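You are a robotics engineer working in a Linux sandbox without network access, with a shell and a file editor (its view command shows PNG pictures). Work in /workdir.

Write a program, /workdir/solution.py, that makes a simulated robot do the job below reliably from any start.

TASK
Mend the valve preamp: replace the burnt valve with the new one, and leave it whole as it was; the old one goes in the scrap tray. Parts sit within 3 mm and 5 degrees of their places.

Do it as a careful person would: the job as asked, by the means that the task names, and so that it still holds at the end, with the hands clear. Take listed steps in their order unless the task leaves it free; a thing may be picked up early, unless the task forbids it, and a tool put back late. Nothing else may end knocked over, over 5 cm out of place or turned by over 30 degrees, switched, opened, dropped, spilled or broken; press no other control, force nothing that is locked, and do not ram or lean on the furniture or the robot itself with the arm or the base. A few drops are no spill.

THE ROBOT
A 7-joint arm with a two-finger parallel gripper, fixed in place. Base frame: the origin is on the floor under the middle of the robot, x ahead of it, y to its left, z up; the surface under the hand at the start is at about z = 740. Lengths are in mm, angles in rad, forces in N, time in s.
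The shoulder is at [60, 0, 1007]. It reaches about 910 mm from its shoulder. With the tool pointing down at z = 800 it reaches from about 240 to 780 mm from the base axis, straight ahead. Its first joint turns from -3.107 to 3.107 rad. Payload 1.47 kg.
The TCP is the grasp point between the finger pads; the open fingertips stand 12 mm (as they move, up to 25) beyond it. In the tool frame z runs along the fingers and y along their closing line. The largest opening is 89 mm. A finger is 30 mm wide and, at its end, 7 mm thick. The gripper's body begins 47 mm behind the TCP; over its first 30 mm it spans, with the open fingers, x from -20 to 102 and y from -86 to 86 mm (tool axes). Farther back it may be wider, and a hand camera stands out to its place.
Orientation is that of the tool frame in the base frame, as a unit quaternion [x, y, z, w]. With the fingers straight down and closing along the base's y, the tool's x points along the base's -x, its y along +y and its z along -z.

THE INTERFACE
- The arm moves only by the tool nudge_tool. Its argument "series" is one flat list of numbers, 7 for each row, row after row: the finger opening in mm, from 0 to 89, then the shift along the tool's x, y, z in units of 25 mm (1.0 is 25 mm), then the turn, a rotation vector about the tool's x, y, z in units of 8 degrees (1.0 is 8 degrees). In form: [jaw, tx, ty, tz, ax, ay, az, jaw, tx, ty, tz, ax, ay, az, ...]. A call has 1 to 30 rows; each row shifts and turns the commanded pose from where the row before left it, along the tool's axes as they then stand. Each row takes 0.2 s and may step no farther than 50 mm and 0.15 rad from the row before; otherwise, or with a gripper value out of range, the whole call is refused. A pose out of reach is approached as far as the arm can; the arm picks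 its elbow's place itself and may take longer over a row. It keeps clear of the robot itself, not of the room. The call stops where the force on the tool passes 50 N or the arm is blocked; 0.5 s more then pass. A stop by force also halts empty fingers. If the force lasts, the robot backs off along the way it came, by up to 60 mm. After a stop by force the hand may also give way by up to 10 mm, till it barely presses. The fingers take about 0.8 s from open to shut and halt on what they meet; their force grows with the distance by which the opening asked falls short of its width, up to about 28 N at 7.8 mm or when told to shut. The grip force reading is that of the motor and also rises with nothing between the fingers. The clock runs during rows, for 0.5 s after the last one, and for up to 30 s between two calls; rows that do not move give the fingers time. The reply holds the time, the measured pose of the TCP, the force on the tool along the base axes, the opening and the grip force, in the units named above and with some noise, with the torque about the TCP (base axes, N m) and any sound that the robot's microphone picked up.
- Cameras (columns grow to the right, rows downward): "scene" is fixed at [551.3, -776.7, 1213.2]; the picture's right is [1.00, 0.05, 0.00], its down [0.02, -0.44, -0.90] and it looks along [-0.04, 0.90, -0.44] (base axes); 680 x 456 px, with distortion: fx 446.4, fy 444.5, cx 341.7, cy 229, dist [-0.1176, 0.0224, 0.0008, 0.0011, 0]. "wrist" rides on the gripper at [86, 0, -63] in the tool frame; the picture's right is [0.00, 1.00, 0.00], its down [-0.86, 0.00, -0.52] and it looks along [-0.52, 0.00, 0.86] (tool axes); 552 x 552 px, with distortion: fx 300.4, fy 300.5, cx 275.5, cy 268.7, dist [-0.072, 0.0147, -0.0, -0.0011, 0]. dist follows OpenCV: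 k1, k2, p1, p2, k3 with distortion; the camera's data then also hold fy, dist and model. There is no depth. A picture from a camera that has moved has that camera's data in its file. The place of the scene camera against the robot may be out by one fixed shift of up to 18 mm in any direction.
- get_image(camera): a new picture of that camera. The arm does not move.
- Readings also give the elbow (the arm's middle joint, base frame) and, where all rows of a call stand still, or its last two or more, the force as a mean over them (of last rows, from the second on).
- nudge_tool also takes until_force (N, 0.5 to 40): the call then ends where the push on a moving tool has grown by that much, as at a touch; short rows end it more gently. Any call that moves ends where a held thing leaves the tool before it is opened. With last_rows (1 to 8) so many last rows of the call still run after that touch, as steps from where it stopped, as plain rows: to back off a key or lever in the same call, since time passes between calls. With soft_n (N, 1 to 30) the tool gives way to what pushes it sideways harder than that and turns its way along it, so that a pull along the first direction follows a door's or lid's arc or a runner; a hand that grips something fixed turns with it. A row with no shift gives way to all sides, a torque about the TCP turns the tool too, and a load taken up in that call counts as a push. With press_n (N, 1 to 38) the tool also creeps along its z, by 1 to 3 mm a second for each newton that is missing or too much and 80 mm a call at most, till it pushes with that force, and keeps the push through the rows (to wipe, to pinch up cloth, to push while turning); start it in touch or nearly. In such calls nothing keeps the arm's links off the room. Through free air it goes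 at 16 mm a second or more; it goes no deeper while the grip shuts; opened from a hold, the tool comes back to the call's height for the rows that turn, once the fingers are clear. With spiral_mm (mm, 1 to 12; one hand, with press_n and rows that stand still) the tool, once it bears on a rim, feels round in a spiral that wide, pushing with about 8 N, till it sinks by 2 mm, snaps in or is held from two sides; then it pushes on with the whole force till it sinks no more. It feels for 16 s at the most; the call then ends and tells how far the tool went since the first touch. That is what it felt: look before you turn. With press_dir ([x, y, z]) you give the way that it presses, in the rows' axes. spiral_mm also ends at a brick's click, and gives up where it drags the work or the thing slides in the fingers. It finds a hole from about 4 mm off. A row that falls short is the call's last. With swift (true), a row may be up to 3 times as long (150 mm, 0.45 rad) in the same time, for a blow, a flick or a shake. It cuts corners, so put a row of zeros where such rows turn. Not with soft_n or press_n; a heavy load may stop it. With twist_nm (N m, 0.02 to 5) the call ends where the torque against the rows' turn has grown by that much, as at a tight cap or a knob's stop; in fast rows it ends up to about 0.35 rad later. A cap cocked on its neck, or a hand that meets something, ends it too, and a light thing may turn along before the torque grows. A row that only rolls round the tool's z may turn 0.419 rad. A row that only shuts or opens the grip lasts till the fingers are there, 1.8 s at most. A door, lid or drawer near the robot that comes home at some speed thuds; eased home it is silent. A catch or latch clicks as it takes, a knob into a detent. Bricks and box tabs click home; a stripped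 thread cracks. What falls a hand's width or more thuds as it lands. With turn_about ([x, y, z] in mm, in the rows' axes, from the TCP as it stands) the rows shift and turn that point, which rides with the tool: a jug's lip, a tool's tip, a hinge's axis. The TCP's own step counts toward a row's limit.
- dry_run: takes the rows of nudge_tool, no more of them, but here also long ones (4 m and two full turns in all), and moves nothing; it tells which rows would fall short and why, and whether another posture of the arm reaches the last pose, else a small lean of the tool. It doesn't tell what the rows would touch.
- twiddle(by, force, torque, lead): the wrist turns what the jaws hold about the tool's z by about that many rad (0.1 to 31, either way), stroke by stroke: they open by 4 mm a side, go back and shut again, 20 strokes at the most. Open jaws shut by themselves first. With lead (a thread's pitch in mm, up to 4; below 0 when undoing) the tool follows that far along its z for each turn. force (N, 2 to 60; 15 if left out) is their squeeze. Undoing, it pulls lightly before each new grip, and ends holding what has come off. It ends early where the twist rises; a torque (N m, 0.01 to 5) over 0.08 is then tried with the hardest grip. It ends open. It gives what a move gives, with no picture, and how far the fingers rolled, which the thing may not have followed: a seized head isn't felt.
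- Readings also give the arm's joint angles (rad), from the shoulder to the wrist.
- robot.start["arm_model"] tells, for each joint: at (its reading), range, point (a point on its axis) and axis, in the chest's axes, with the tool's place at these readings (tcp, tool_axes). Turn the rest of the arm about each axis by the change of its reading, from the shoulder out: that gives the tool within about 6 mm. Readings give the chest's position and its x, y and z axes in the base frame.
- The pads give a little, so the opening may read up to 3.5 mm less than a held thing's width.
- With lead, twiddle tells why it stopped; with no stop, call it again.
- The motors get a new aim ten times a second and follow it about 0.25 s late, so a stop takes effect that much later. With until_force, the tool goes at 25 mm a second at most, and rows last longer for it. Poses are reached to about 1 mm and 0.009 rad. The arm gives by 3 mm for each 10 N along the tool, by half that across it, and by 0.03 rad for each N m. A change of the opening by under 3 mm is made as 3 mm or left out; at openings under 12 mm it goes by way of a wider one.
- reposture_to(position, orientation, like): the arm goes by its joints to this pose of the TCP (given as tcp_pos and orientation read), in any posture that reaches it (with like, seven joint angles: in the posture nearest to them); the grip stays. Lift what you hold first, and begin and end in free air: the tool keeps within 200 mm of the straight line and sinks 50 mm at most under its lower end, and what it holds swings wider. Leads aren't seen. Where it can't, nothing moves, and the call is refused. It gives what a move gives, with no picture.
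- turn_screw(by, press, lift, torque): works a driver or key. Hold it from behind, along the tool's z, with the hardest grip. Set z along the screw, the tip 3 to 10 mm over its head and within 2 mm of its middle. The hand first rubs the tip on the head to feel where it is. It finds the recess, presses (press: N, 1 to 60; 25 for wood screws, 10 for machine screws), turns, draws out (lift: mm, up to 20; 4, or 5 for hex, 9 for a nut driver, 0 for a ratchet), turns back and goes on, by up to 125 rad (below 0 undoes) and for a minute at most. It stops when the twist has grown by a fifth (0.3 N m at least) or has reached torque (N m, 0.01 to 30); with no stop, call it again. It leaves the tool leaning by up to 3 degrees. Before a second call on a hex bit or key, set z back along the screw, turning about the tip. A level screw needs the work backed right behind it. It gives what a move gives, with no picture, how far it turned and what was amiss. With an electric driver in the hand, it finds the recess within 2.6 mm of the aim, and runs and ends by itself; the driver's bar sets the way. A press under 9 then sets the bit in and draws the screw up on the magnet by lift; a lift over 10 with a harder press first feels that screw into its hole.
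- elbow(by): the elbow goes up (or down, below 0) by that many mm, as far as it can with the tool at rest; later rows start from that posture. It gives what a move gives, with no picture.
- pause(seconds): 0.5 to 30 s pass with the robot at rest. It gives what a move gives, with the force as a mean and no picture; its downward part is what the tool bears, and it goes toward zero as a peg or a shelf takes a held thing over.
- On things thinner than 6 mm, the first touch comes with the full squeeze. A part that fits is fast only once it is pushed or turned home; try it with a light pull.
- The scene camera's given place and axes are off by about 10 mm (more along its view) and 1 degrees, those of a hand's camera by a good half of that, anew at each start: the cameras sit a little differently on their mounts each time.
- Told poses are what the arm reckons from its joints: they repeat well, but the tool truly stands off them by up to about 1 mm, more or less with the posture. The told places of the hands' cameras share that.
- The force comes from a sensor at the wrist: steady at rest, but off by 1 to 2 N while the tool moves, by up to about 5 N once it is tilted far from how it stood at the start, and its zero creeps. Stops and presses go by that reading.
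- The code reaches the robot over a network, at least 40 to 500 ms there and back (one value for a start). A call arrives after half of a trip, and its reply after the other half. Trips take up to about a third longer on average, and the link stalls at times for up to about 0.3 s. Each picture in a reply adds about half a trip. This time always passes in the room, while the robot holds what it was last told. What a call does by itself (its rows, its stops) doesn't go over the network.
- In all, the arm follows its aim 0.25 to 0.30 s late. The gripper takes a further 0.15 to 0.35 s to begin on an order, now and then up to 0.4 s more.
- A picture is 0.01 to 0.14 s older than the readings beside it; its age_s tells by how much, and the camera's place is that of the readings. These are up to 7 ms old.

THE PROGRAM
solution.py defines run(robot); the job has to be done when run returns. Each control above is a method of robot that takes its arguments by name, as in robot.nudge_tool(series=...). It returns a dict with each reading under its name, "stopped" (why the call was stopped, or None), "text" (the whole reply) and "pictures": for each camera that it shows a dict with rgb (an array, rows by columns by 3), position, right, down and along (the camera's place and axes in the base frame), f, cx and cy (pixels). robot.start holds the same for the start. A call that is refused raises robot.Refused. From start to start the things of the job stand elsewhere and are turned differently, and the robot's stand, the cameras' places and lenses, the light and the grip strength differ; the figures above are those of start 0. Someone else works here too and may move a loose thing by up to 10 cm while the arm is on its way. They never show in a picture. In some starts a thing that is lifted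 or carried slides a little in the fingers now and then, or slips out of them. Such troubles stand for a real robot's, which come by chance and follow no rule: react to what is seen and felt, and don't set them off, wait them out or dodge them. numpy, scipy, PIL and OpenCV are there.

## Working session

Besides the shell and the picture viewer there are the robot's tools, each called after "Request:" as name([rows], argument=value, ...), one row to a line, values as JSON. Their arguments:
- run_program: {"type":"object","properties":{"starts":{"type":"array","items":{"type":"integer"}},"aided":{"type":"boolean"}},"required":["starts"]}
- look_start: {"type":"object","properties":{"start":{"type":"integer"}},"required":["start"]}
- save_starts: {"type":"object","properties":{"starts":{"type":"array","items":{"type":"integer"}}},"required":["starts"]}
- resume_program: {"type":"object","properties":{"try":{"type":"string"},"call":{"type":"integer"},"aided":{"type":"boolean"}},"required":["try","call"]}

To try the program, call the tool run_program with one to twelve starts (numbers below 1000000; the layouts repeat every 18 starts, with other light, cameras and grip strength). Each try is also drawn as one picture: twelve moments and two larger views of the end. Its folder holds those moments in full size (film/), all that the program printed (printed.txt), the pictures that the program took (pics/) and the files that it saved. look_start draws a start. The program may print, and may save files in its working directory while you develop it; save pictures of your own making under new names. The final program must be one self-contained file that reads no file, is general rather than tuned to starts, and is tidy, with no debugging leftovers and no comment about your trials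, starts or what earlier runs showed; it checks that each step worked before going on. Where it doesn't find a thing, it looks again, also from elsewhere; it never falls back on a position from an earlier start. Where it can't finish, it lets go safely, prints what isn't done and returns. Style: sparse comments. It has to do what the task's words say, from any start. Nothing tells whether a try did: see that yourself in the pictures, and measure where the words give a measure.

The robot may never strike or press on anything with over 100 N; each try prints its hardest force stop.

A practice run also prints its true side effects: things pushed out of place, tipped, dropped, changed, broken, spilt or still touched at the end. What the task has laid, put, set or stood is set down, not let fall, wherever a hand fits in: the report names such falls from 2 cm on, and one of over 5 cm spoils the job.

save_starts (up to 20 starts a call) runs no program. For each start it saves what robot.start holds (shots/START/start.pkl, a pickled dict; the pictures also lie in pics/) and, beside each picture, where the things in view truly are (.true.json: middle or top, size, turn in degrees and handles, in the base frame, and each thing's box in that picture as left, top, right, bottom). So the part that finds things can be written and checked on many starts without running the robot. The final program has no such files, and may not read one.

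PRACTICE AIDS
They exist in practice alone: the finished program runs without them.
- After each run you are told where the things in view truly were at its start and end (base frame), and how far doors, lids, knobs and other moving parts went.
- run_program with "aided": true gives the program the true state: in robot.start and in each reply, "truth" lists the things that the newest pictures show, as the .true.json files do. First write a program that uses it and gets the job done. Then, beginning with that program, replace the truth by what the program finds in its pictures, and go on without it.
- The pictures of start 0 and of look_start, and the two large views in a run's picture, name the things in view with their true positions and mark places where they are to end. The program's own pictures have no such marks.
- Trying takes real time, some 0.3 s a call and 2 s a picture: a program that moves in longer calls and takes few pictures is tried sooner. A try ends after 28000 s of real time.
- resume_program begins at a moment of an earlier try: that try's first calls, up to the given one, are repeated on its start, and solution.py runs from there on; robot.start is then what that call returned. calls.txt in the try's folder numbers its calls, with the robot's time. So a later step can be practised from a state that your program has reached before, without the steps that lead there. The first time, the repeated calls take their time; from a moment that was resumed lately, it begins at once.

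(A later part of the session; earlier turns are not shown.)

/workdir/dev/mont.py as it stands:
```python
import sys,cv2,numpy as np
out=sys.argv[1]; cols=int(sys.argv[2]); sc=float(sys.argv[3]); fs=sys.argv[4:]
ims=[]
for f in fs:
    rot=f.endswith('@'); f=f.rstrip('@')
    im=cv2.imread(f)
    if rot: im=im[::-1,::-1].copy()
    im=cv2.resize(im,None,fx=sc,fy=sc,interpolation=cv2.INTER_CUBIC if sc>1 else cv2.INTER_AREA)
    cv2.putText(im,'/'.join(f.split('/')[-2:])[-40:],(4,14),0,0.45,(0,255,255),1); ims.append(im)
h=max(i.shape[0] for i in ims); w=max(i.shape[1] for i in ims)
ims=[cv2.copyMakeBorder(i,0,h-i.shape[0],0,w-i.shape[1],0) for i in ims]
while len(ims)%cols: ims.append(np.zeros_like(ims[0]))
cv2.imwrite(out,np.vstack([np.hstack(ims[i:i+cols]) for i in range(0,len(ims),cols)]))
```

View /workdir/m.png

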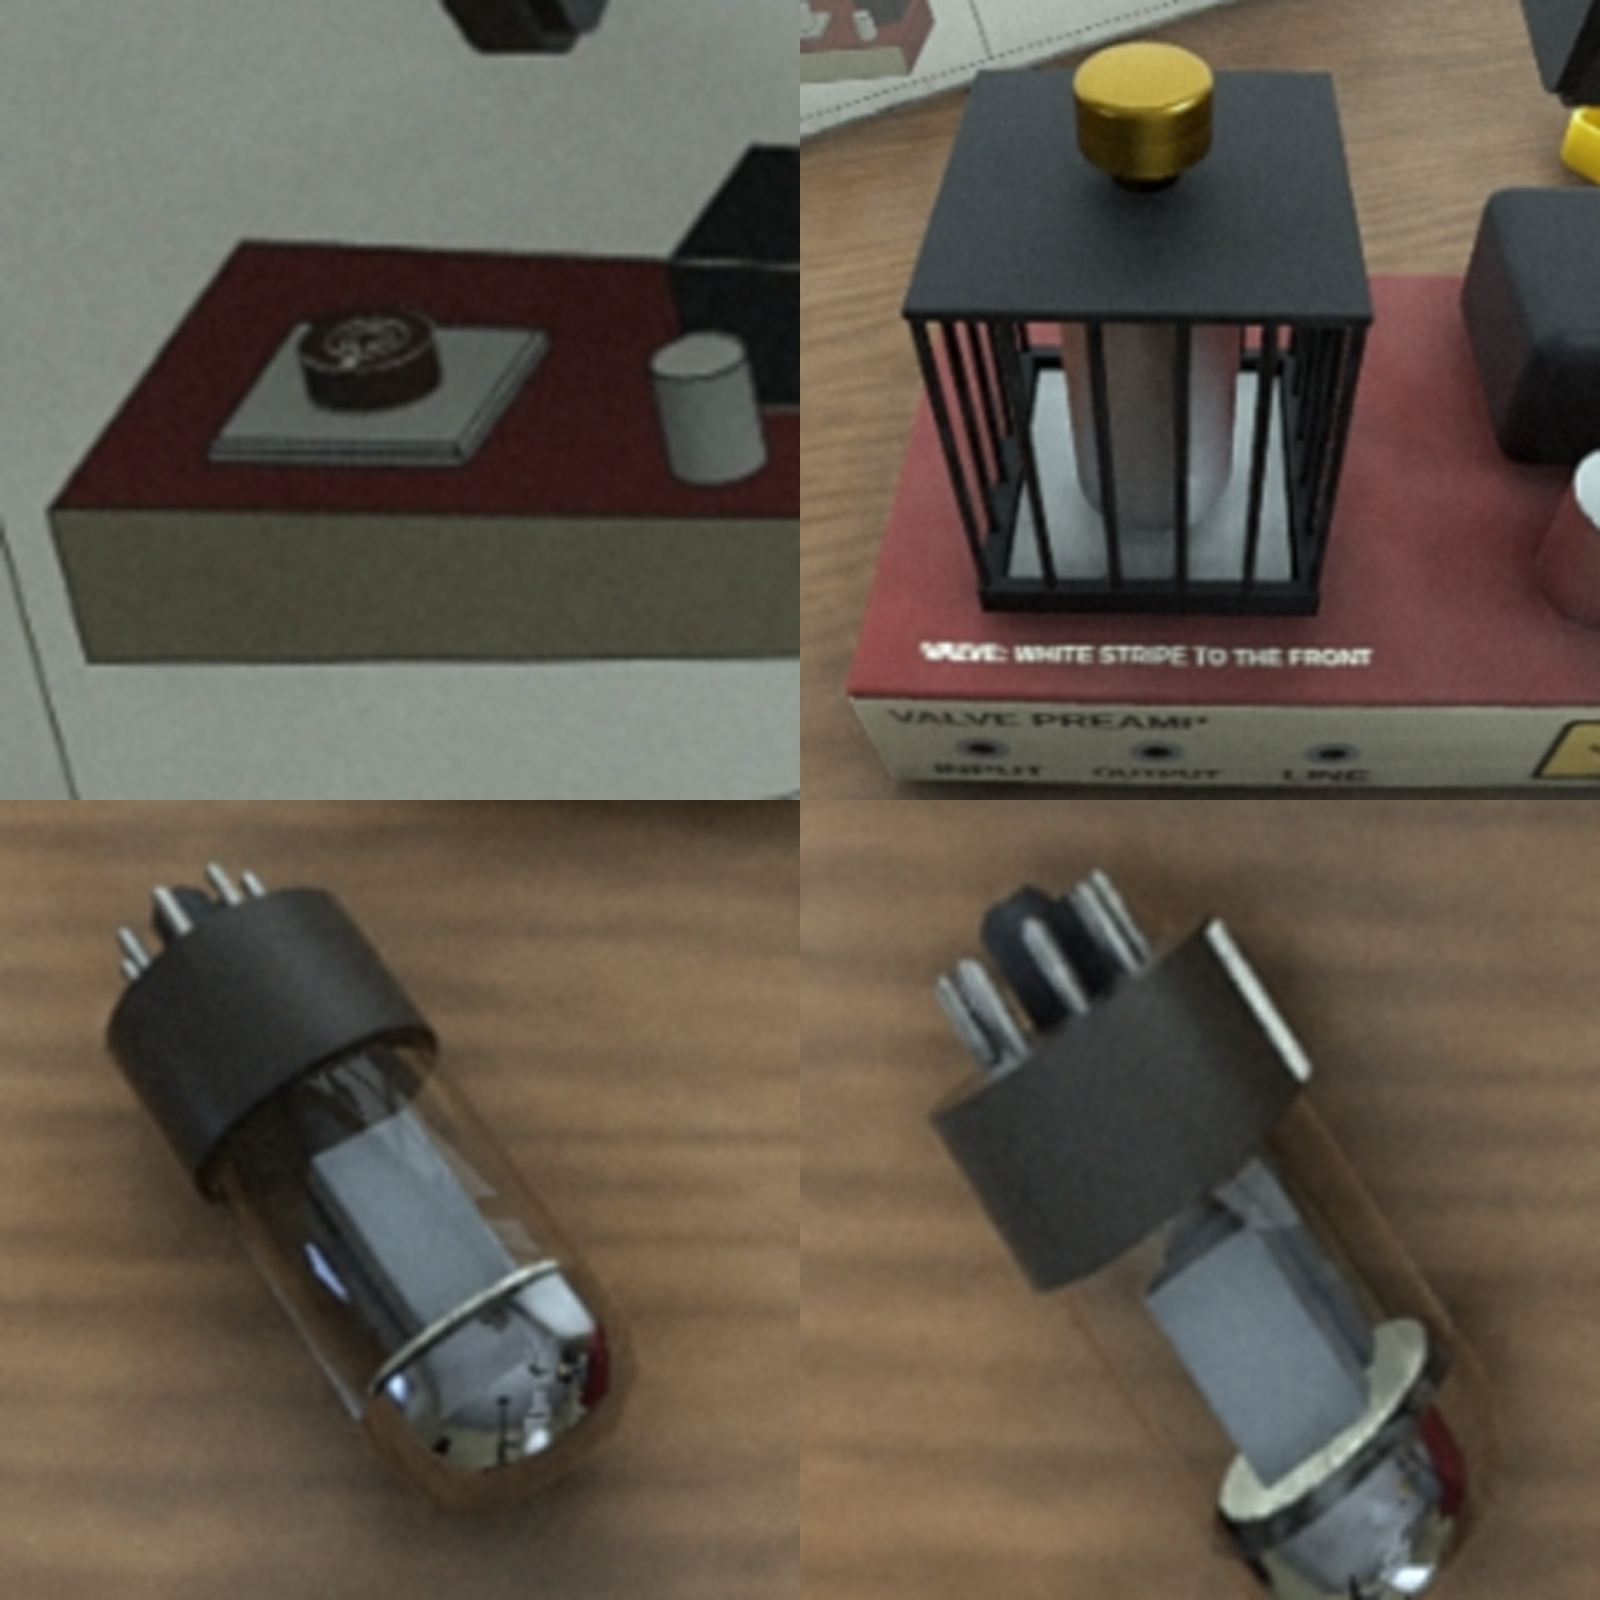

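Request:
run_program(starts=[0], aided=true)

```text
start 0: the program ran to its end; ended at 56 s after 50 calls; force stops 0; side effects: none; picture: runs/004_start0/film.png
truly, at the start (base frame, mm): valve preamp middle [442.0, -6.0, 792.0], turned -105.0 degrees; new valve middle [485.0, 259.0, 755.0], turned -69.0 degrees; shield can middle [444.0, 45.0, 843.0], turned -105.0 degrees; guard cage middle [444.0, 45.0, 855.0], turned -105.0 degrees; scrap tray top [601.0, -271.0, 744.0], turned -67.0 degrees; valve holder middle [590.0, 220.0, 751.0], turned -90.0 degrees
truly, at the end (base frame, mm): valve preamp middle [441.0, -5.0, 792.0], turned -104.0 degrees; new valve middle [485.0, 259.0, 755.0], turned -69.0 degrees; shield can middle [577.0, 102.0, 783.0], turned -104.0 degrees; guard cage middle [601.0, -120.0, 801.0], turned -105.0 degrees; burnt valve middle [442.0, 47.0, 841.0], turned -104.0 degrees; scrap tray top [601.0, -271.0, 744.0], turned -67.0 degrees; valve holder middle [590.0, 220.0, 751.0], turned -90.0 degrees; scrap tray middle [601.0, -271.0, 752.0], turned -67.0 degrees; preamp leaflet middle [867.0, 27.0, 873.0], turned -71.0 degrees
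-0.48  0.7   0.65] [ 0.25  0.19 -0.14] F [0.5, 0.0, 0.0] M [0.0, 0.09, 0.0] w 59.5 0.0 None t 27.2
move [444.  45. 950.] err [1.5 0.  0.1] [-0.01 -0.11  0.3 ] F [-0.2, 0.0, 0.2] M [-0.01, -0.02, 0.0] w 59.5 0.2 None t 28.3
move [477.43  36.04 960.93] err [-0.83 -0.44  0.07] [-0.25  0.16  0.09] F [-0.4, 0.2, 0.2] M [-0.03, -0.06, 0.02] w 59.5 0.1 None t 29.8
move [444.  45. 950.] err [-0.2  0.3 -0.1] [ 0.45 -0.06 -0.06] F [0.3, 0.0, -0.2] M [0.01, 0.06, 0.0] w 59.5 0.1 None t 31.2
move [444.  45. 872.] err [-0.2  0.2 -0.3] [-0.01 -0.11 -0.17] F [0.0, -0.2, 0.4] M [0.03, 0.0, 0.02] w 59.5 0.0 None t 33.4
move [444.  45. 872.] err [-0.3  0.   0. ] [-0.01 -0.11 -0.17] F [0.1, -0.2, 0.1] M [0.02, 0.01, 0.01] w 59.5 0.1 None t 34.2
grip 0 40.8 27.9 [0.3, 2.6, 0.3] [444.   46.  872.3]
move [444.  45. 875.] err [ 0.1  1.  -2.7] [ 0.    0.   -0.17] F [2.0, 4.7, -4.5] M [0.34, -0.16, -0.06] w 40.8 27.4 None t 37.0
move [444.  45. 879.] err [ 0.3 -0.1  1.5] [0.14 0.21 0.64] F [1.7, 5.0, -2.2] M [0.35, -0.01, -0.04] w 40.8 27.8 None t 38.2
move [444.  45. 885.] err [0.1 0.  0. ] [ 0.03  0.23 -0.17] F [0.9, 5.5, -2.1] M [0.42, 0.06, 0.02] w 40.8 27.9 None t 39.2
move [444.  45. 900.] err [-0.4 -1.8  1.2] [-0.21  0.14 -0.17] F [0.5, 2.3, -0.6] M [0.15, 0.09, -0.01] w 40.8 27.8 None t 41.0
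move [444.  45. 980.] err [0.1 0.4 0. ] [-0.5  -0.28  0.05] F [0.8, -0.2, 0.0] M [0.03, 0.11, 0.0] w 40.8 27.9 None t 42.7
move [580. 100. 980.] err [-0.6  0.1 -0.2] [ 0.08 -0.24  0.07] F [0.4, -0.1, 0.4] M [0.02, 0.06, 0.01] w 40.8 28.1 None t 44.7
move [580. 100. 825.] err [-0.3  0.5 -0.4] [ 0.01  0.11 -0.06] F [0.0, -0.5, 0.0] M [0.08, 0.0, 0.0] w 40.8 26.9 None t 46.7
move [580. 100. 800.] err [-0.3  0.9 11.8] [ 0.01  0.11 -0.06] F [0.5, -0.4, 0.4] M [0.06, 0.1, -0.01] w 40.8 27.9 stopped in row 10: the force on the tool changed by as much as was asked; the commanded pose now lies on the row's line, as far along as the tool got t 49.2
grip 70 69.9 0.1 [0.4, -0.2, 0.2] [579.7 101.  811.8]
move [580. 100. 980.] err [-0.8 -0.8 -0.6] [0.01 0.11 0.07] F [0.3, -0.3, 0.1] M [0.04, 0.06, 0.0] w 69.9 0.1 None t 52.2
move [444.  45. 980.] err [ 0.2 -0.2 -0.2] [-0.01 -0.11  0.07] F [0.3, -0.7, 0.4] M [0.1, 0.05, -0.01] w 69.9 0.1 None t 53.6
move [423.08  50.61 909.65] err [0.72 0.39 0.35] [ 0.03  0.22 -0.17] F [0.2, -0.2, 0.3] M [0.04, 0.04, 0.0] w 69.9 0.1 None t 54.6
move [444.  45. 930.] err [-0.2 -0.1  0.2] [ 0.05 -0.47  0.18] F [0.2, 0.0, 0.7] M [0.01, 0.04, 0.0] w 69.9 0.0 None t 55.6
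```

```bash
cd /workdir; d=runs/004_start0; head -24 $d/printed.txt | cut -c1-220; python3 dev/mont.py m.png 4 0.9 $d/a0.png@ $d/a1.png@ $d/a2.png@ $d/a3.png@ $d/a4.png@ $d/b0.png@ $d/b1.png@ $d/b2.png@ $d/b3.png@ $d/b4.png@ $d/c0.png@ $d/c1.png@
```

```text
move [444.  45. 960.] err [0.  0.  0.3] [-0.24 -0.08  0.3 ] F [-0.3, -0.6, 0.5] M [0.09, -0.04, 0.0] w 88.8 0.1 None t 1.9
grip 50 50.1 0.1 [0.0, -0.2, 0.1] [444.   45.1 960.3]
move [444.  45. 913.] err [0.2 0.5 3.8] [ 0.1  -0.13  0.3 ] F [-3.1, -0.3, 10.4] M [-0.12, 0.07, -0.07] w 50.8 2.2 None t 5.2
move [444.  45. 913.] err [0.4 0.6 3.4] [ 0.11 -0.01 -0.06] F [-6.9, -0.5, 18.2] M [-0.08, 0.21, -0.03] w 51.6 4.2 None t 6.1
grip 0 25.6 27.2 [-3.3, -4.2, 20.3] [446.6  44.3 919.1]
move [444.  45. 916.] err [ 2.6 -0.7  3.1] [ 0.08 -0.24 -0.29] F [-1.1, -4.6, 24.8] M [-0.11, 0.31, -0.18] w 25.6 27.5 None t 9.2
move [444.  45. 920.] err [ 2.5 -0.7 -0.9] [-0.07 -0.57 -0.29] F [8.5, -5.7, 19.3] M [-0.12, 0.3, -0.1] w 25.6 27.5 None t 10.0
move [444.  45. 926.] err [ 1.4 -0.3 -6.5] [-0.06 -0.45  0.07] F [15.5, -4.5, 6.2] M [-0.11, -0.28, -0.19] w 25.6 27.6 None t 11.2
move [444.  45. 940.] err [-8.9  2.7 -5.4] [0.18 1.36 0.75] F [0.5, -0.4, -1.4] M [0.07, 0.08, 0.0] w 25.6 27.0 None t 13.2
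move [ 444.   45. 1030.] err [ 0.3 -0.1 -0.2] [-0.21  0.14 -0.17] F [0.5, -0.3, -1.6] M [0.04, 0.08, 0.01] w 25.6 27.0 None t 15.2
move [ 600. -120. 1030.] err [ 0.4  0.  -1.1] [-0.01 -0.11  0.07] F [0.0, -0.3, -1.1] M [0.05, 0.0, 0.0] w 25.6 26.7 None t 18.2
move [ 600. -120.  870.] err [-0.9  1.  -0.4] [0.01 0.11 0.07] F [0.3, -0.1, -1.6] M [0.02, 0.05, 0.01] w 25.6 26.9 None t 20.2
move [ 600. -120.  850.] err [-0.5  0.3 16.7] [ 0.03  0.23 -0.06] F [0.2, -0.3, -1.2] M [0.04, 0.03, 0.0] w 25.6 27.3 stopped in row 5: the force on the tool changed by as much as was asked; the commanded pose now lies o
grip 60 59.5 0.0 [0.2, -0.1, 0.0] [ 599.7 -119.6  866.9]
move [ 600. -120. 1000.] err [-0.9 -0.6 -0.2] [0.01 0.11 0.07] F [0.2, 0.3, 0.2] M [-0.05, 0.04, 0.01] w 59.5 0.0 None t 24.5
move [ 444.   45. 1000.] err [ 0.2 -0.2  0.1] [-0.04 -0.34 -0.06] F [0.4, -0.4, 0.0] M [0.08, 0.07, 0.0] w 59.5 0.0 None t 26.2
move [402.58  56.1  940.85] err [-0.48  0.7   0.65] [ 0.25  0.19 -0.14] F [0.5, 0.0, 0.0] M [0.0, 0.09, 0.0] w 59.5 0.0 None t 27.2
move [444.  45. 950.] err [1.5 0.  0.1] [-0.01 -0.11  0.3 ] F [-0.2, 0.0, 0.2] M [-0.01, -0.02, 0.0] w 59.5 0.2 None t 28.3
move [477.43  36.04 960.93] err [-0.83 -0.44  0.07] [-0.25  0.16  0.09] F [-0.4, 0.2, 0.2] M [-0.03, -0.06, 0.02] w 59.5 0.1 None t 29.8
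move [444.  45. 950.] err [-0.2  0.3 -0.1] [ 0.45 -0.06 -0.06] F [0.3, 0.0, -0.2] M [0.01, 0.06, 0.0] w 59.5 0.1 None t 31.2
move [444.  45. 872.] err [-0.2  0.2 -0.3] [-0.01 -0.11 -0.17] F [0.0, -0.2, 0.4] M [0.03, 0.0, 0.02] w 59.5 0.0 None t 33.4
move [444.  45. 872.] err [-0.3  0.   0. ] [-0.01 -0.11 -0.17] F [0.1, -0.2, 0.1] M [0.02, 0.01, 0.01] w 59.5 0.1 None t 34.2
grip 0 40.8 27.9 [0.3, 2.6, 0.3] [444.   46.  872.3]
move [444.  45. 875.] err [ 0.1  1.  -2.7] [ 0.    0.   -0.17] F [2.0, 4.7, -4.5] M [0.34, -0.16, -0.06] w 40.8 27.4 None t 37.0
```

View /workdir/m.png

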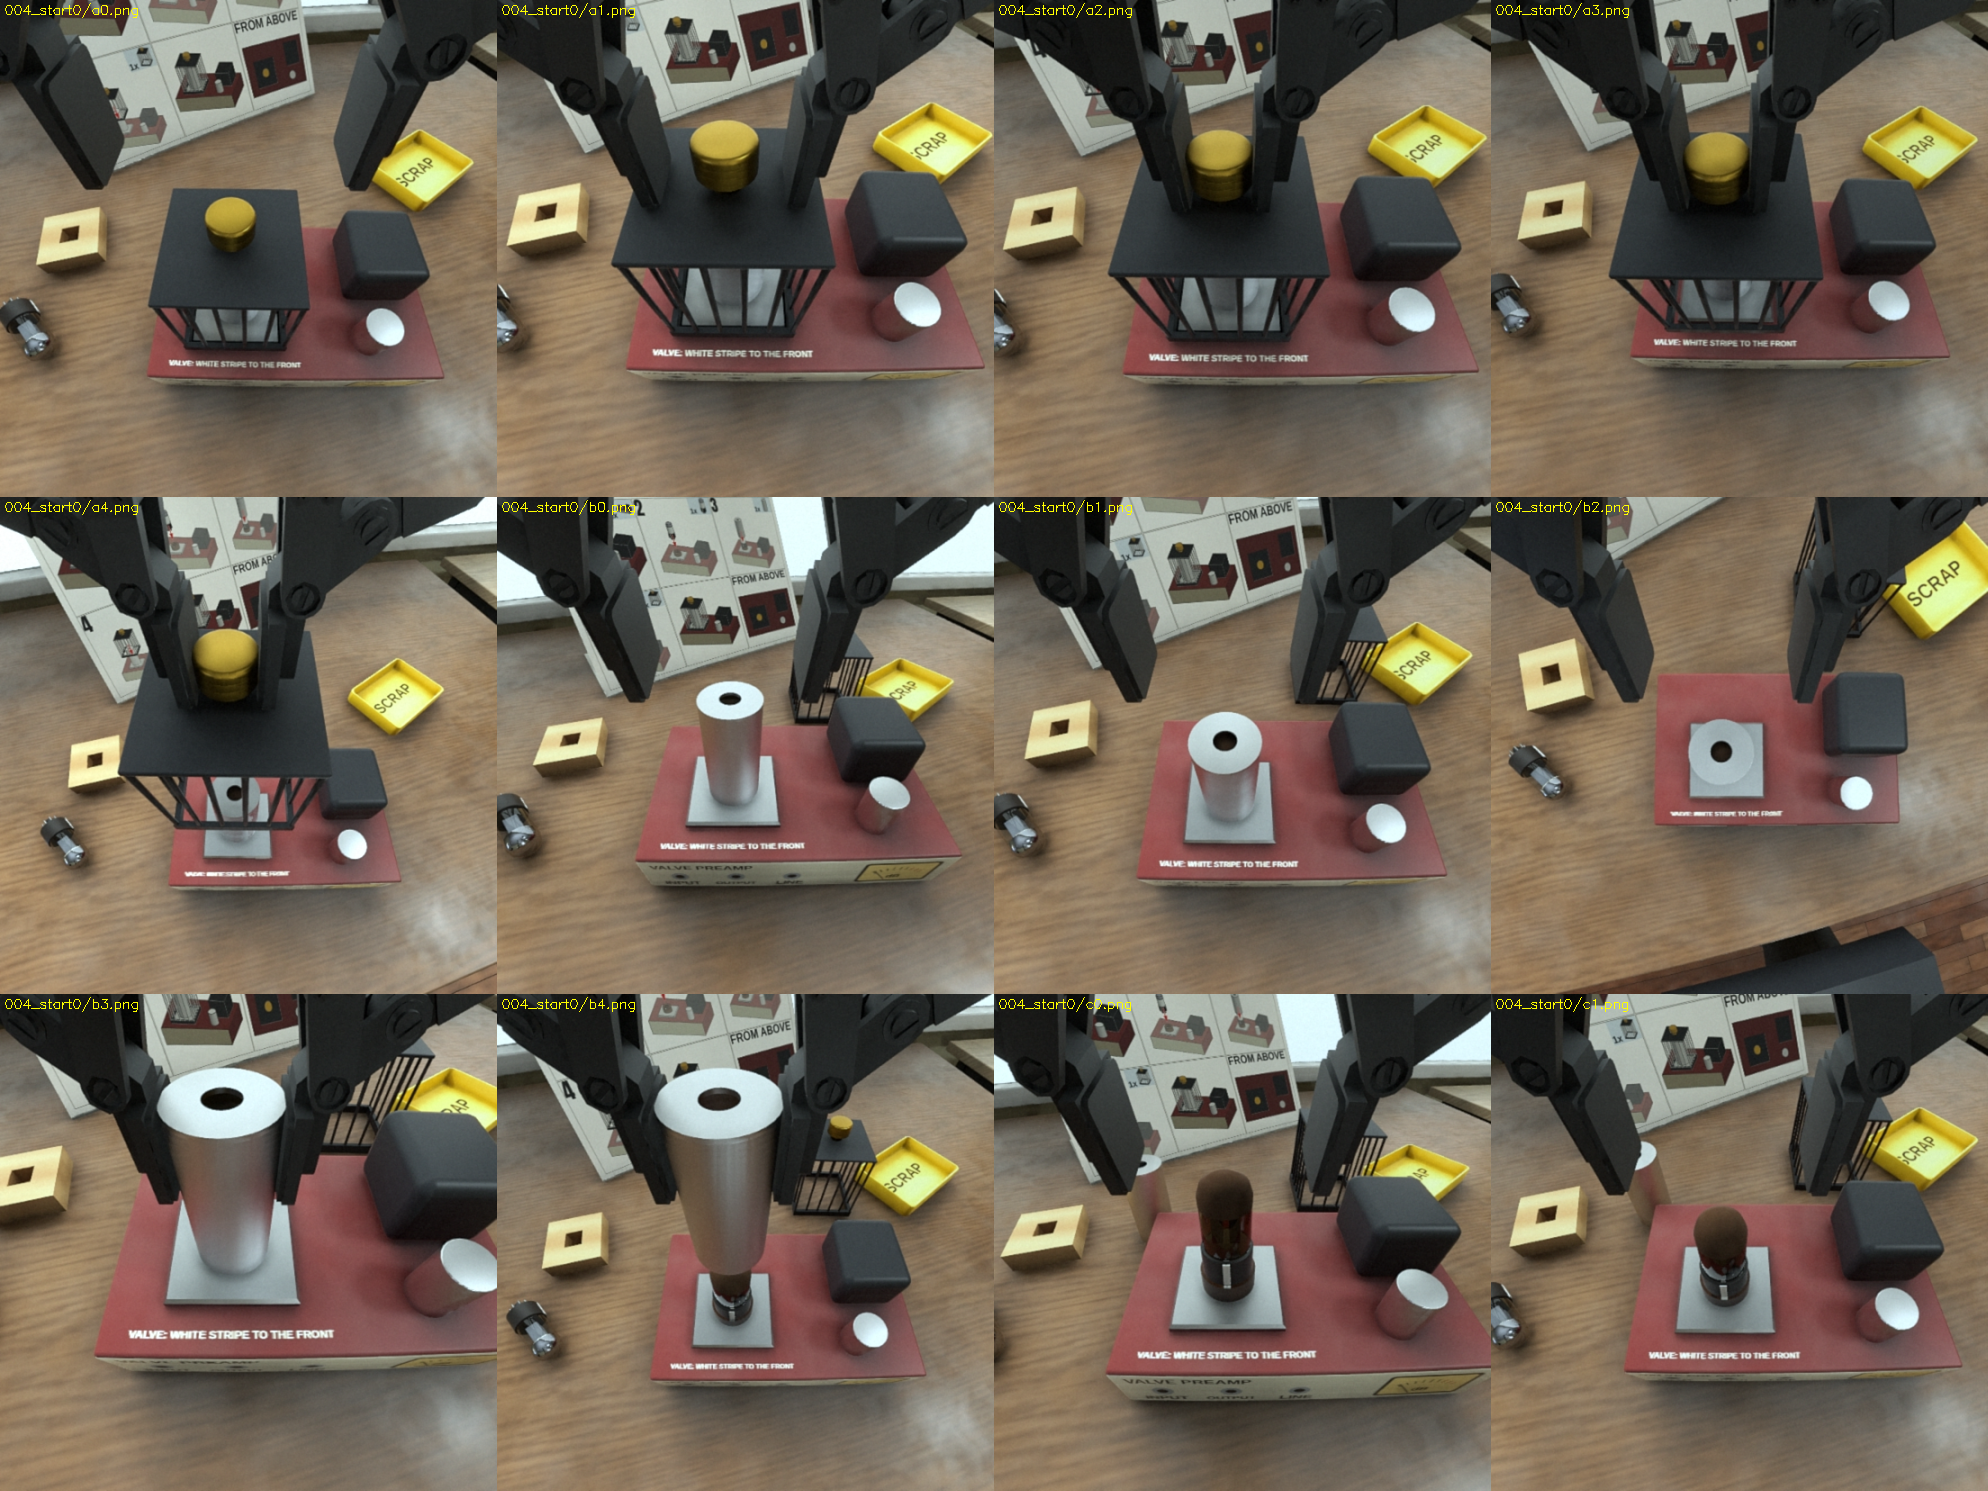

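```bash
cd /workdir; cat > dev/base0.py <<'EOF'
import numpy as np, cv2, pickle
from scipy.spatial.transform import Rotation as Rot
np.set_printoptions(precision=2,suppress=True,linewidth=200)
def unit(v):
    v=np.asarray(v,float); return v/np.linalg.norm(v)
def Rz(a): return Rot.from_euler('z',a).as_matrix()
def Ry(a): return Rot.from_euler('y',a).as_matrix()
DOWN=np.diag([-1.,1,-1])
r=np.radians
z=lambda h:np.array([0,0,h],float)
class Arm:
    def __init__(s,robot,jaw=89):
        s.r=robot; s.jaw=jaw; s.take(robot.start); s.sync()
    def sync(s): s.cp,s.cR=s.p.copy(),s.R.copy()
    def take(s,o):
        s.o=o; s.p=np.array(o['tcp_pos'],float); s.R=Rot.from_quat(o['orientation']).as_matrix(); return o
    def rows(s,p,R,step=40,ang=0.13):
        d=np.asarray(p,float)-s.cp; rv=Rot.from_matrix(s.cR.T@R).as_rotvec()
        n=int(max(1,np.ceil(np.linalg.norm(d)/step),np.ceil(np.linalg.norm(rv)/ang)))
        out=[];Rc=s.cR
        for i in range(n):
            out.append([s.jaw,*(Rc.T@d/n/25),*(rv/n/np.radians(8))]); Rc=Rc@Rot.from_rotvec(rv/n).as_matrix()
        return out
    def move(s,p,R=None,step=40,ang=0.13,**kw):
        R=s.cR if R is None else R; p=np.array(p,float)
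        rows=s.rows(p,R,step,ang)
        for i in range(0,len(rows),30):
            o=s.take(s.r.nudge_tool(series=[float(x) for r in rows[i:i+30] for x in r],**kw))
            if o['stopped']: break
        s.cp,s.cR=p,R
        if o['stopped'] or kw.get('press_n') or kw.get('soft_n'): s.sync()
        print('move',np.array(p),'err',s.p-p,np.degrees(Rot.from_matrix(s.R@R.T).as_rotvec()),'F',o['force'],'M',o['moment'],'w',o['width'],o['grip_force'],(o['stopped'] or '')[:150],'t',o['time'],[k+str(v) for k,v in o.items() if 'sound' in k or 'hear' in k])
        return o
    def fine(s,p,R=None):
        R=s.cR if R is None else R; p=np.array(p,float)
        s.move(p,R)
        s.move(s.cp+p-s.p,R@s.R.T@s.cR); print('   fine',s.p-p,np.degrees(Rot.from_matrix(s.R@R.T).as_rotvec()))
    def grip(s,w,n=1):
        s.jaw=w; o=s.take(s.r.nudge_tool(series=[float(w),0,0,0,0,0,0]*n)); print('grip',w,o['width'],o['grip_force'],o['force'],s.p); return o
    def pic(s,name,cam='wrist'):
        o=s.r.get_image(camera=cam); o['arm']=(s.p,s.R); o['width']=s.o['width']; pickle.dump(o,open(f'{name}.pkl','wb')); cv2.imwrite(f'{name}.png',o['pictures'][cam]['rgb'][...,::-1]); return o
    def truth(s,name):
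        for t in s.o.get('truth',[]):
            if t['name']==name: return t
CP=np.array([86.,0,-63]); CA=unit([-0.517,0,0.856])
def view(target,az,el,dist):
    """camera looks along azimuth az, pitched el below the horizon"""
    R=Rz(az)@Rot.from_euler('y',-(np.radians(58.9)-el)).as_matrix()@DOWN
    cam=np.asarray(target,float)-dist*(R@CA)
    return cam-R@CP,R
EOF
cat dev/base0.py > solution.py; cat >> solution.py <<'EOF'
def run(robot):
    a=Arm(robot,70)
    c=np.array([442.3,46.6,0.]); R=Rz(r(-14))@DOWN
    a.grip(50)
    a.fine(c+z(870),R); a.pic('d0')
    a.grip(0); a.pic('d1')
    for h in [872,874,876,878,880,884,890]:
        a.move(c+z(h),R,step=2)
    print(a.o['text'])
    a.pic('d2')
    a.move(c+z(920),R,step=15); a.pic('d3')
    print(a.o['text'])
    q=np.array([590,220,0.])
    a.move(q+z(920),R); a.move(q+z(840),R); a.pic('d4')
    a.move(q+z(805),R,step=2,until_force=4); a.pic('d5')
    a.grip(60); a.pic('d6');a.move(q+z(930),R); a.pic('d7')
    a.move(c+z(930),R)
    a.move(*view([442,47,812],r(-14),r(85),130)); a.pic('e0')
    a.move(*view([442,47,812],r(-14),r(45),140)); a.pic('e1')
    a.move(*view([442,47,812],r(-14),r(58.9),150)); a.pic('e2')
    a.move(c+z(930),R)
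EOF
```

```text
(no output)
```

Request:
resume_program(try="runs/004_start0", call=50, aided=true)

```text
start 0: the program ran to its end; ended at 84 s after 33 calls; force stops 0; side effects: none; picture: runs/005_start0/film.png
truly, at the start (base frame, mm): valve preamp middle [442.0, -6.0, 792.0], turned -105.0 degrees; new valve middle [485.0, 259.0, 755.0], turned -69.0 degrees; shield can middle [444.0, 45.0, 843.0], turned -105.0 degrees; guard cage middle [444.0, 45.0, 855.0], turned -105.0 degrees; scrap tray top [601.0, -271.0, 744.0], turned -67.0 degrees; valve holder middle [590.0, 220.0, 751.0], turned -90.0 degrees
truly, at the end (base frame, mm): valve preamp middle [441.0, -5.0, 792.0], turned -104.0 degrees; new valve middle [485.0, 259.0, 755.0], turned -69.0 degrees; shield can middle [577.0, 102.0, 783.0], turned -104.0 degrees; guard cage middle [601.0, -120.0, 801.0], turned -105.0 degrees; burnt valve middle [590.0, 221.0, 788.0], turned -105.0 degrees; scrap tray top [601.0, -271.0, 744.0], turned -67.0 degrees; valve holder middle [590.0, 220.0, 751.0], turned -90.0 degrees; scrap tray middle [601.0, -271.0, 752.0], turned -67.0 degrees; preamp leaflet middle [867.0, 27.0, 873.0], turned -71.0 degrees
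.2] M [-0.04, 0.0, 0.0] w 28.9 27.8  t 65.1 []
move [442.3  46.6 890. ] err [ 0.3  0.6 -0.1] [ 0.13  0.1  -0.25] F [0.3, -0.4, -0.3] M [0.06, 0.07, 0.0] w 28.9 27.7  t 66.3 []
time: 66.3
tcp_pos: [442.6, 47.2, 889.9]
orientation: [0.124, 0.992, 0.001, -0.001]
force: [0.3, -0.4, -0.3]
moment: [0.06, 0.07, 0.0]
width: 28.9
grip_force: 27.7
joint angles: [-0.291, -0.188, 0.407, 2.463, 0.099, 0.855, -2.85]
elbow: [59.1, 22.0, 1304.2]
joints allow a turn about the tool's z of: [6.283, -0.175]
chest position: [-0.1, -0.1, 1007.1]
chest axes: [[1.0, 0.0, 0.0], [0.0, 1.0, 0.0], [0.0, 0.0, 1.0]]
move [442.3  46.6 920. ] err [0.4 0.6 0.5] [ 0.14  0.21 -0.25] F [0.3, 0.1, -0.7] M [-0.01, 0.05, 0.0] w 28.9 27.8  t 67.4 []
time: 67.4
tcp_pos: [442.7, 47.2, 920.5]
orientation: [0.124, 0.992, 0.001, -0.002]
force: [0.3, 0.1, -0.7]
moment: [-0.01, 0.05, 0.0]
width: 28.9
grip_force: 27.8
joint angles: [-0.283, -0.241, 0.389, 2.416, 0.113, 0.955, -2.862]
elbow: [43.8, 25.0, 1303.0]
joints allow a turn about the tool's z of: [6.283, -0.175]
chest position: [-0.1, -0.1, 1007.1]
chest axes: [[1.0, 0.0, 0.0], [0.0, 1.0, 0.0], [0.0, 0.0, 1.0]]
move [590. 220. 920.] err [ 1.  -0.6 -0.5] [ 0.14  0.21 -0.25] F [0.6, -0.4, -0.2] M [0.07, 0.08, -0.02] w 28.9 27.4  t 69.3 []
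move [590. 220. 840.] err [0.3 0.3 0.6] [ 0.13  0.1  -0.25] F [0.2, -0.2, 0.3] M [0.04, 0.03, 0.0] w 28.9 28.0  t 70.2 []
move [590. 220. 805.] err [ 0.5  0.6 12.5] [ 0.14  0.21 -0.25] F [0.1, 0.0, 0.7] M [0.01, 0.01, 0.0] w 28.9 27.4 stopped in row 14: the force on the tool changed by as much as was asked; the commanded pose now lies on the row's line, as far along as the tool got t 73.8 []
grip 60 59.5 0.1 [-0.2, 0.1, 0.5] [590.5 220.6 817.5]
move [590. 220. 930.] err [-0.4  0.2  0. ] [-0.24 -0.09  0.22] F [0.5, 0.2, 0.5] M [-0.05, 0.08, 0.0] w 59.5 0.0  t 76.7 []
move [442.3  46.6 930. ] err [-0.9 -0.7  0.1] [-0.13 -0.1   0.22] F [-0.1, 0.3, 0.0] M [-0.05, 0.03, 0.02] w 59.5 0.0  t 78.5 []
move [478.98  37.78 847.09] err [ 0.42 -0.68  1.01] [-0.31  0.13  0.4 ] F [0.7, -0.1, 0.5] M [0.01, 0.05, 0.01] w 59.5 0.1  t 79.9 []
move [441.58  47.1  870.45] err [-0.18 -0.3   1.25] [-0.17 -0.09  0.09] F [0.1, -0.5, 0.4] M [0.07, 0.04, 0.01] w 59.5 0.1  t 81.8 []
move [450.2   44.96 877.4 ] err [ 0.1  -0.46  0.9 ] [-0.34  0.04  0.22] F [0.3, -0.4, -0.2] M [0.05, 0.05, 0.0] w 59.5 0.0  t 83.1 []
move [442.3  46.6 930. ] err [-0.3 -0.4  0.8] [-0.34  0.04  0.22] F [0.0, 0.0, -0.4] M [-0.01, 0.0, -0.01] w 59.5 0.0  t 84.2 []
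```

```bash
cd /workdir; d=runs/005_start0; head -14 $d/printed.txt | cut -c1-220; python3 dev/mont.py m.png 4 0.9 $d/d0.png@ $d/d1.png@ $d/d2.png@ $d/d3.png@ $d/d4.png@ $d/d5.png@ $d/d6.png@ $d/d7.png@ $d/e0.png@ $d/e1.png@ $d/e2.png@;  python3 -c "
import cv2,numpy as np
d='runs/005_start0/'
def c(f,x,y,w,s):
    im=cv2.imread(d+f)[::-1,::-1]; return cv2.resize(im[y:y+w,x:x+w],(s,s),interpolation=cv2.INTER_CUBIC)
cv2.imwrite('m2.png',np.vstack([np.hstack([c('e0.png',160,200,200,700),c('e1.png',160,200,200,700)]),np.hstack([c('d2.png',160,170,200,700),c('d3.png',160,170,200,700)])]))
"
```

```text
grip 50 50.1 0.1 [0.4, -0.2, 0.2] [443.4  44.4 930. ]
move [442.3  46.6 870. ] err [ 0.1  0.9 -0.4] [ 0.03  0.23 -0.25] F [0.5, -0.8, -0.3] M [0.12, 0.07, 0.0] w 50.1 0.1  t 57.9 []
move [442.2  45.7 870.4] err [-0.   0.5  0.4] [ 0.15  0.33 -0.03] F [0.2, -0.2, 0.3] M [0.04, 0.05, 0.0] w 50.1 0.1  t 58.7 []
   fine [-0.1 -0.4  0.8] [0.13 0.1  0.22]
grip 0 28.9 27.6 [0.1, -0.4, 0.4] [442.3  46.2 870.9]
move [442.3  46.6 872. ] err [ 0.  -0.4 -1.1] [0.13 0.1  0.22] F [1.1, -0.6, -2.2] M [0.06, 0.0, 0.25] w 28.9 27.9  t 61.0 []
move [442.3  46.6 874. ] err [ 0.  -0.4 -3.1] [0.13 0.1  0.22] F [3.1, -0.3, -7.1] M [0.03, -0.05, 0.26] w 28.9 27.7  t 61.8 []
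move [442.3  46.6 876. ] err [0.2 0.  0.3] [ 0.13  0.1  -0.25] F [0.5, -0.3, -0.2] M [0.06, 0.07, 0.0] w 28.9 27.8  t 62.6 ['heardpop']
move [442.3  46.6 878. ] err [-0.1  0.3  0.1] [ 0.01  0.11 -0.25] F [0.1, -0.9, -0.1] M [0.07, 0.03, 0.0] w 28.9 27.4  t 63.4 []
move [442.3  46.6 880. ] err [-0.3  0.3  0.2] [ 0.01  0.11 -0.25] F [0.2, -0.1, -0.3] M [-0.01, 0.05, -0.01] w 28.9 28.1  t 64.2 []
move [442.3  46.6 884. ] err [-0.3  0.7  0.3] [ 0.13  0.1  -0.25] F [-0.1, 0.3, -0.2] M [-0.04, 0.0, 0.0] w 28.9 27.8  t 65.1 []
move [442.3  46.6 890. ] err [ 0.3  0.6 -0.1] [ 0.13  0.1  -0.25] F [0.3, -0.4, -0.3] M [0.06, 0.07, 0.0] w 28.9 27.7  t 66.3 []
time: 66.3
tcp_pos: [442.6, 47.2, 889.9]
```

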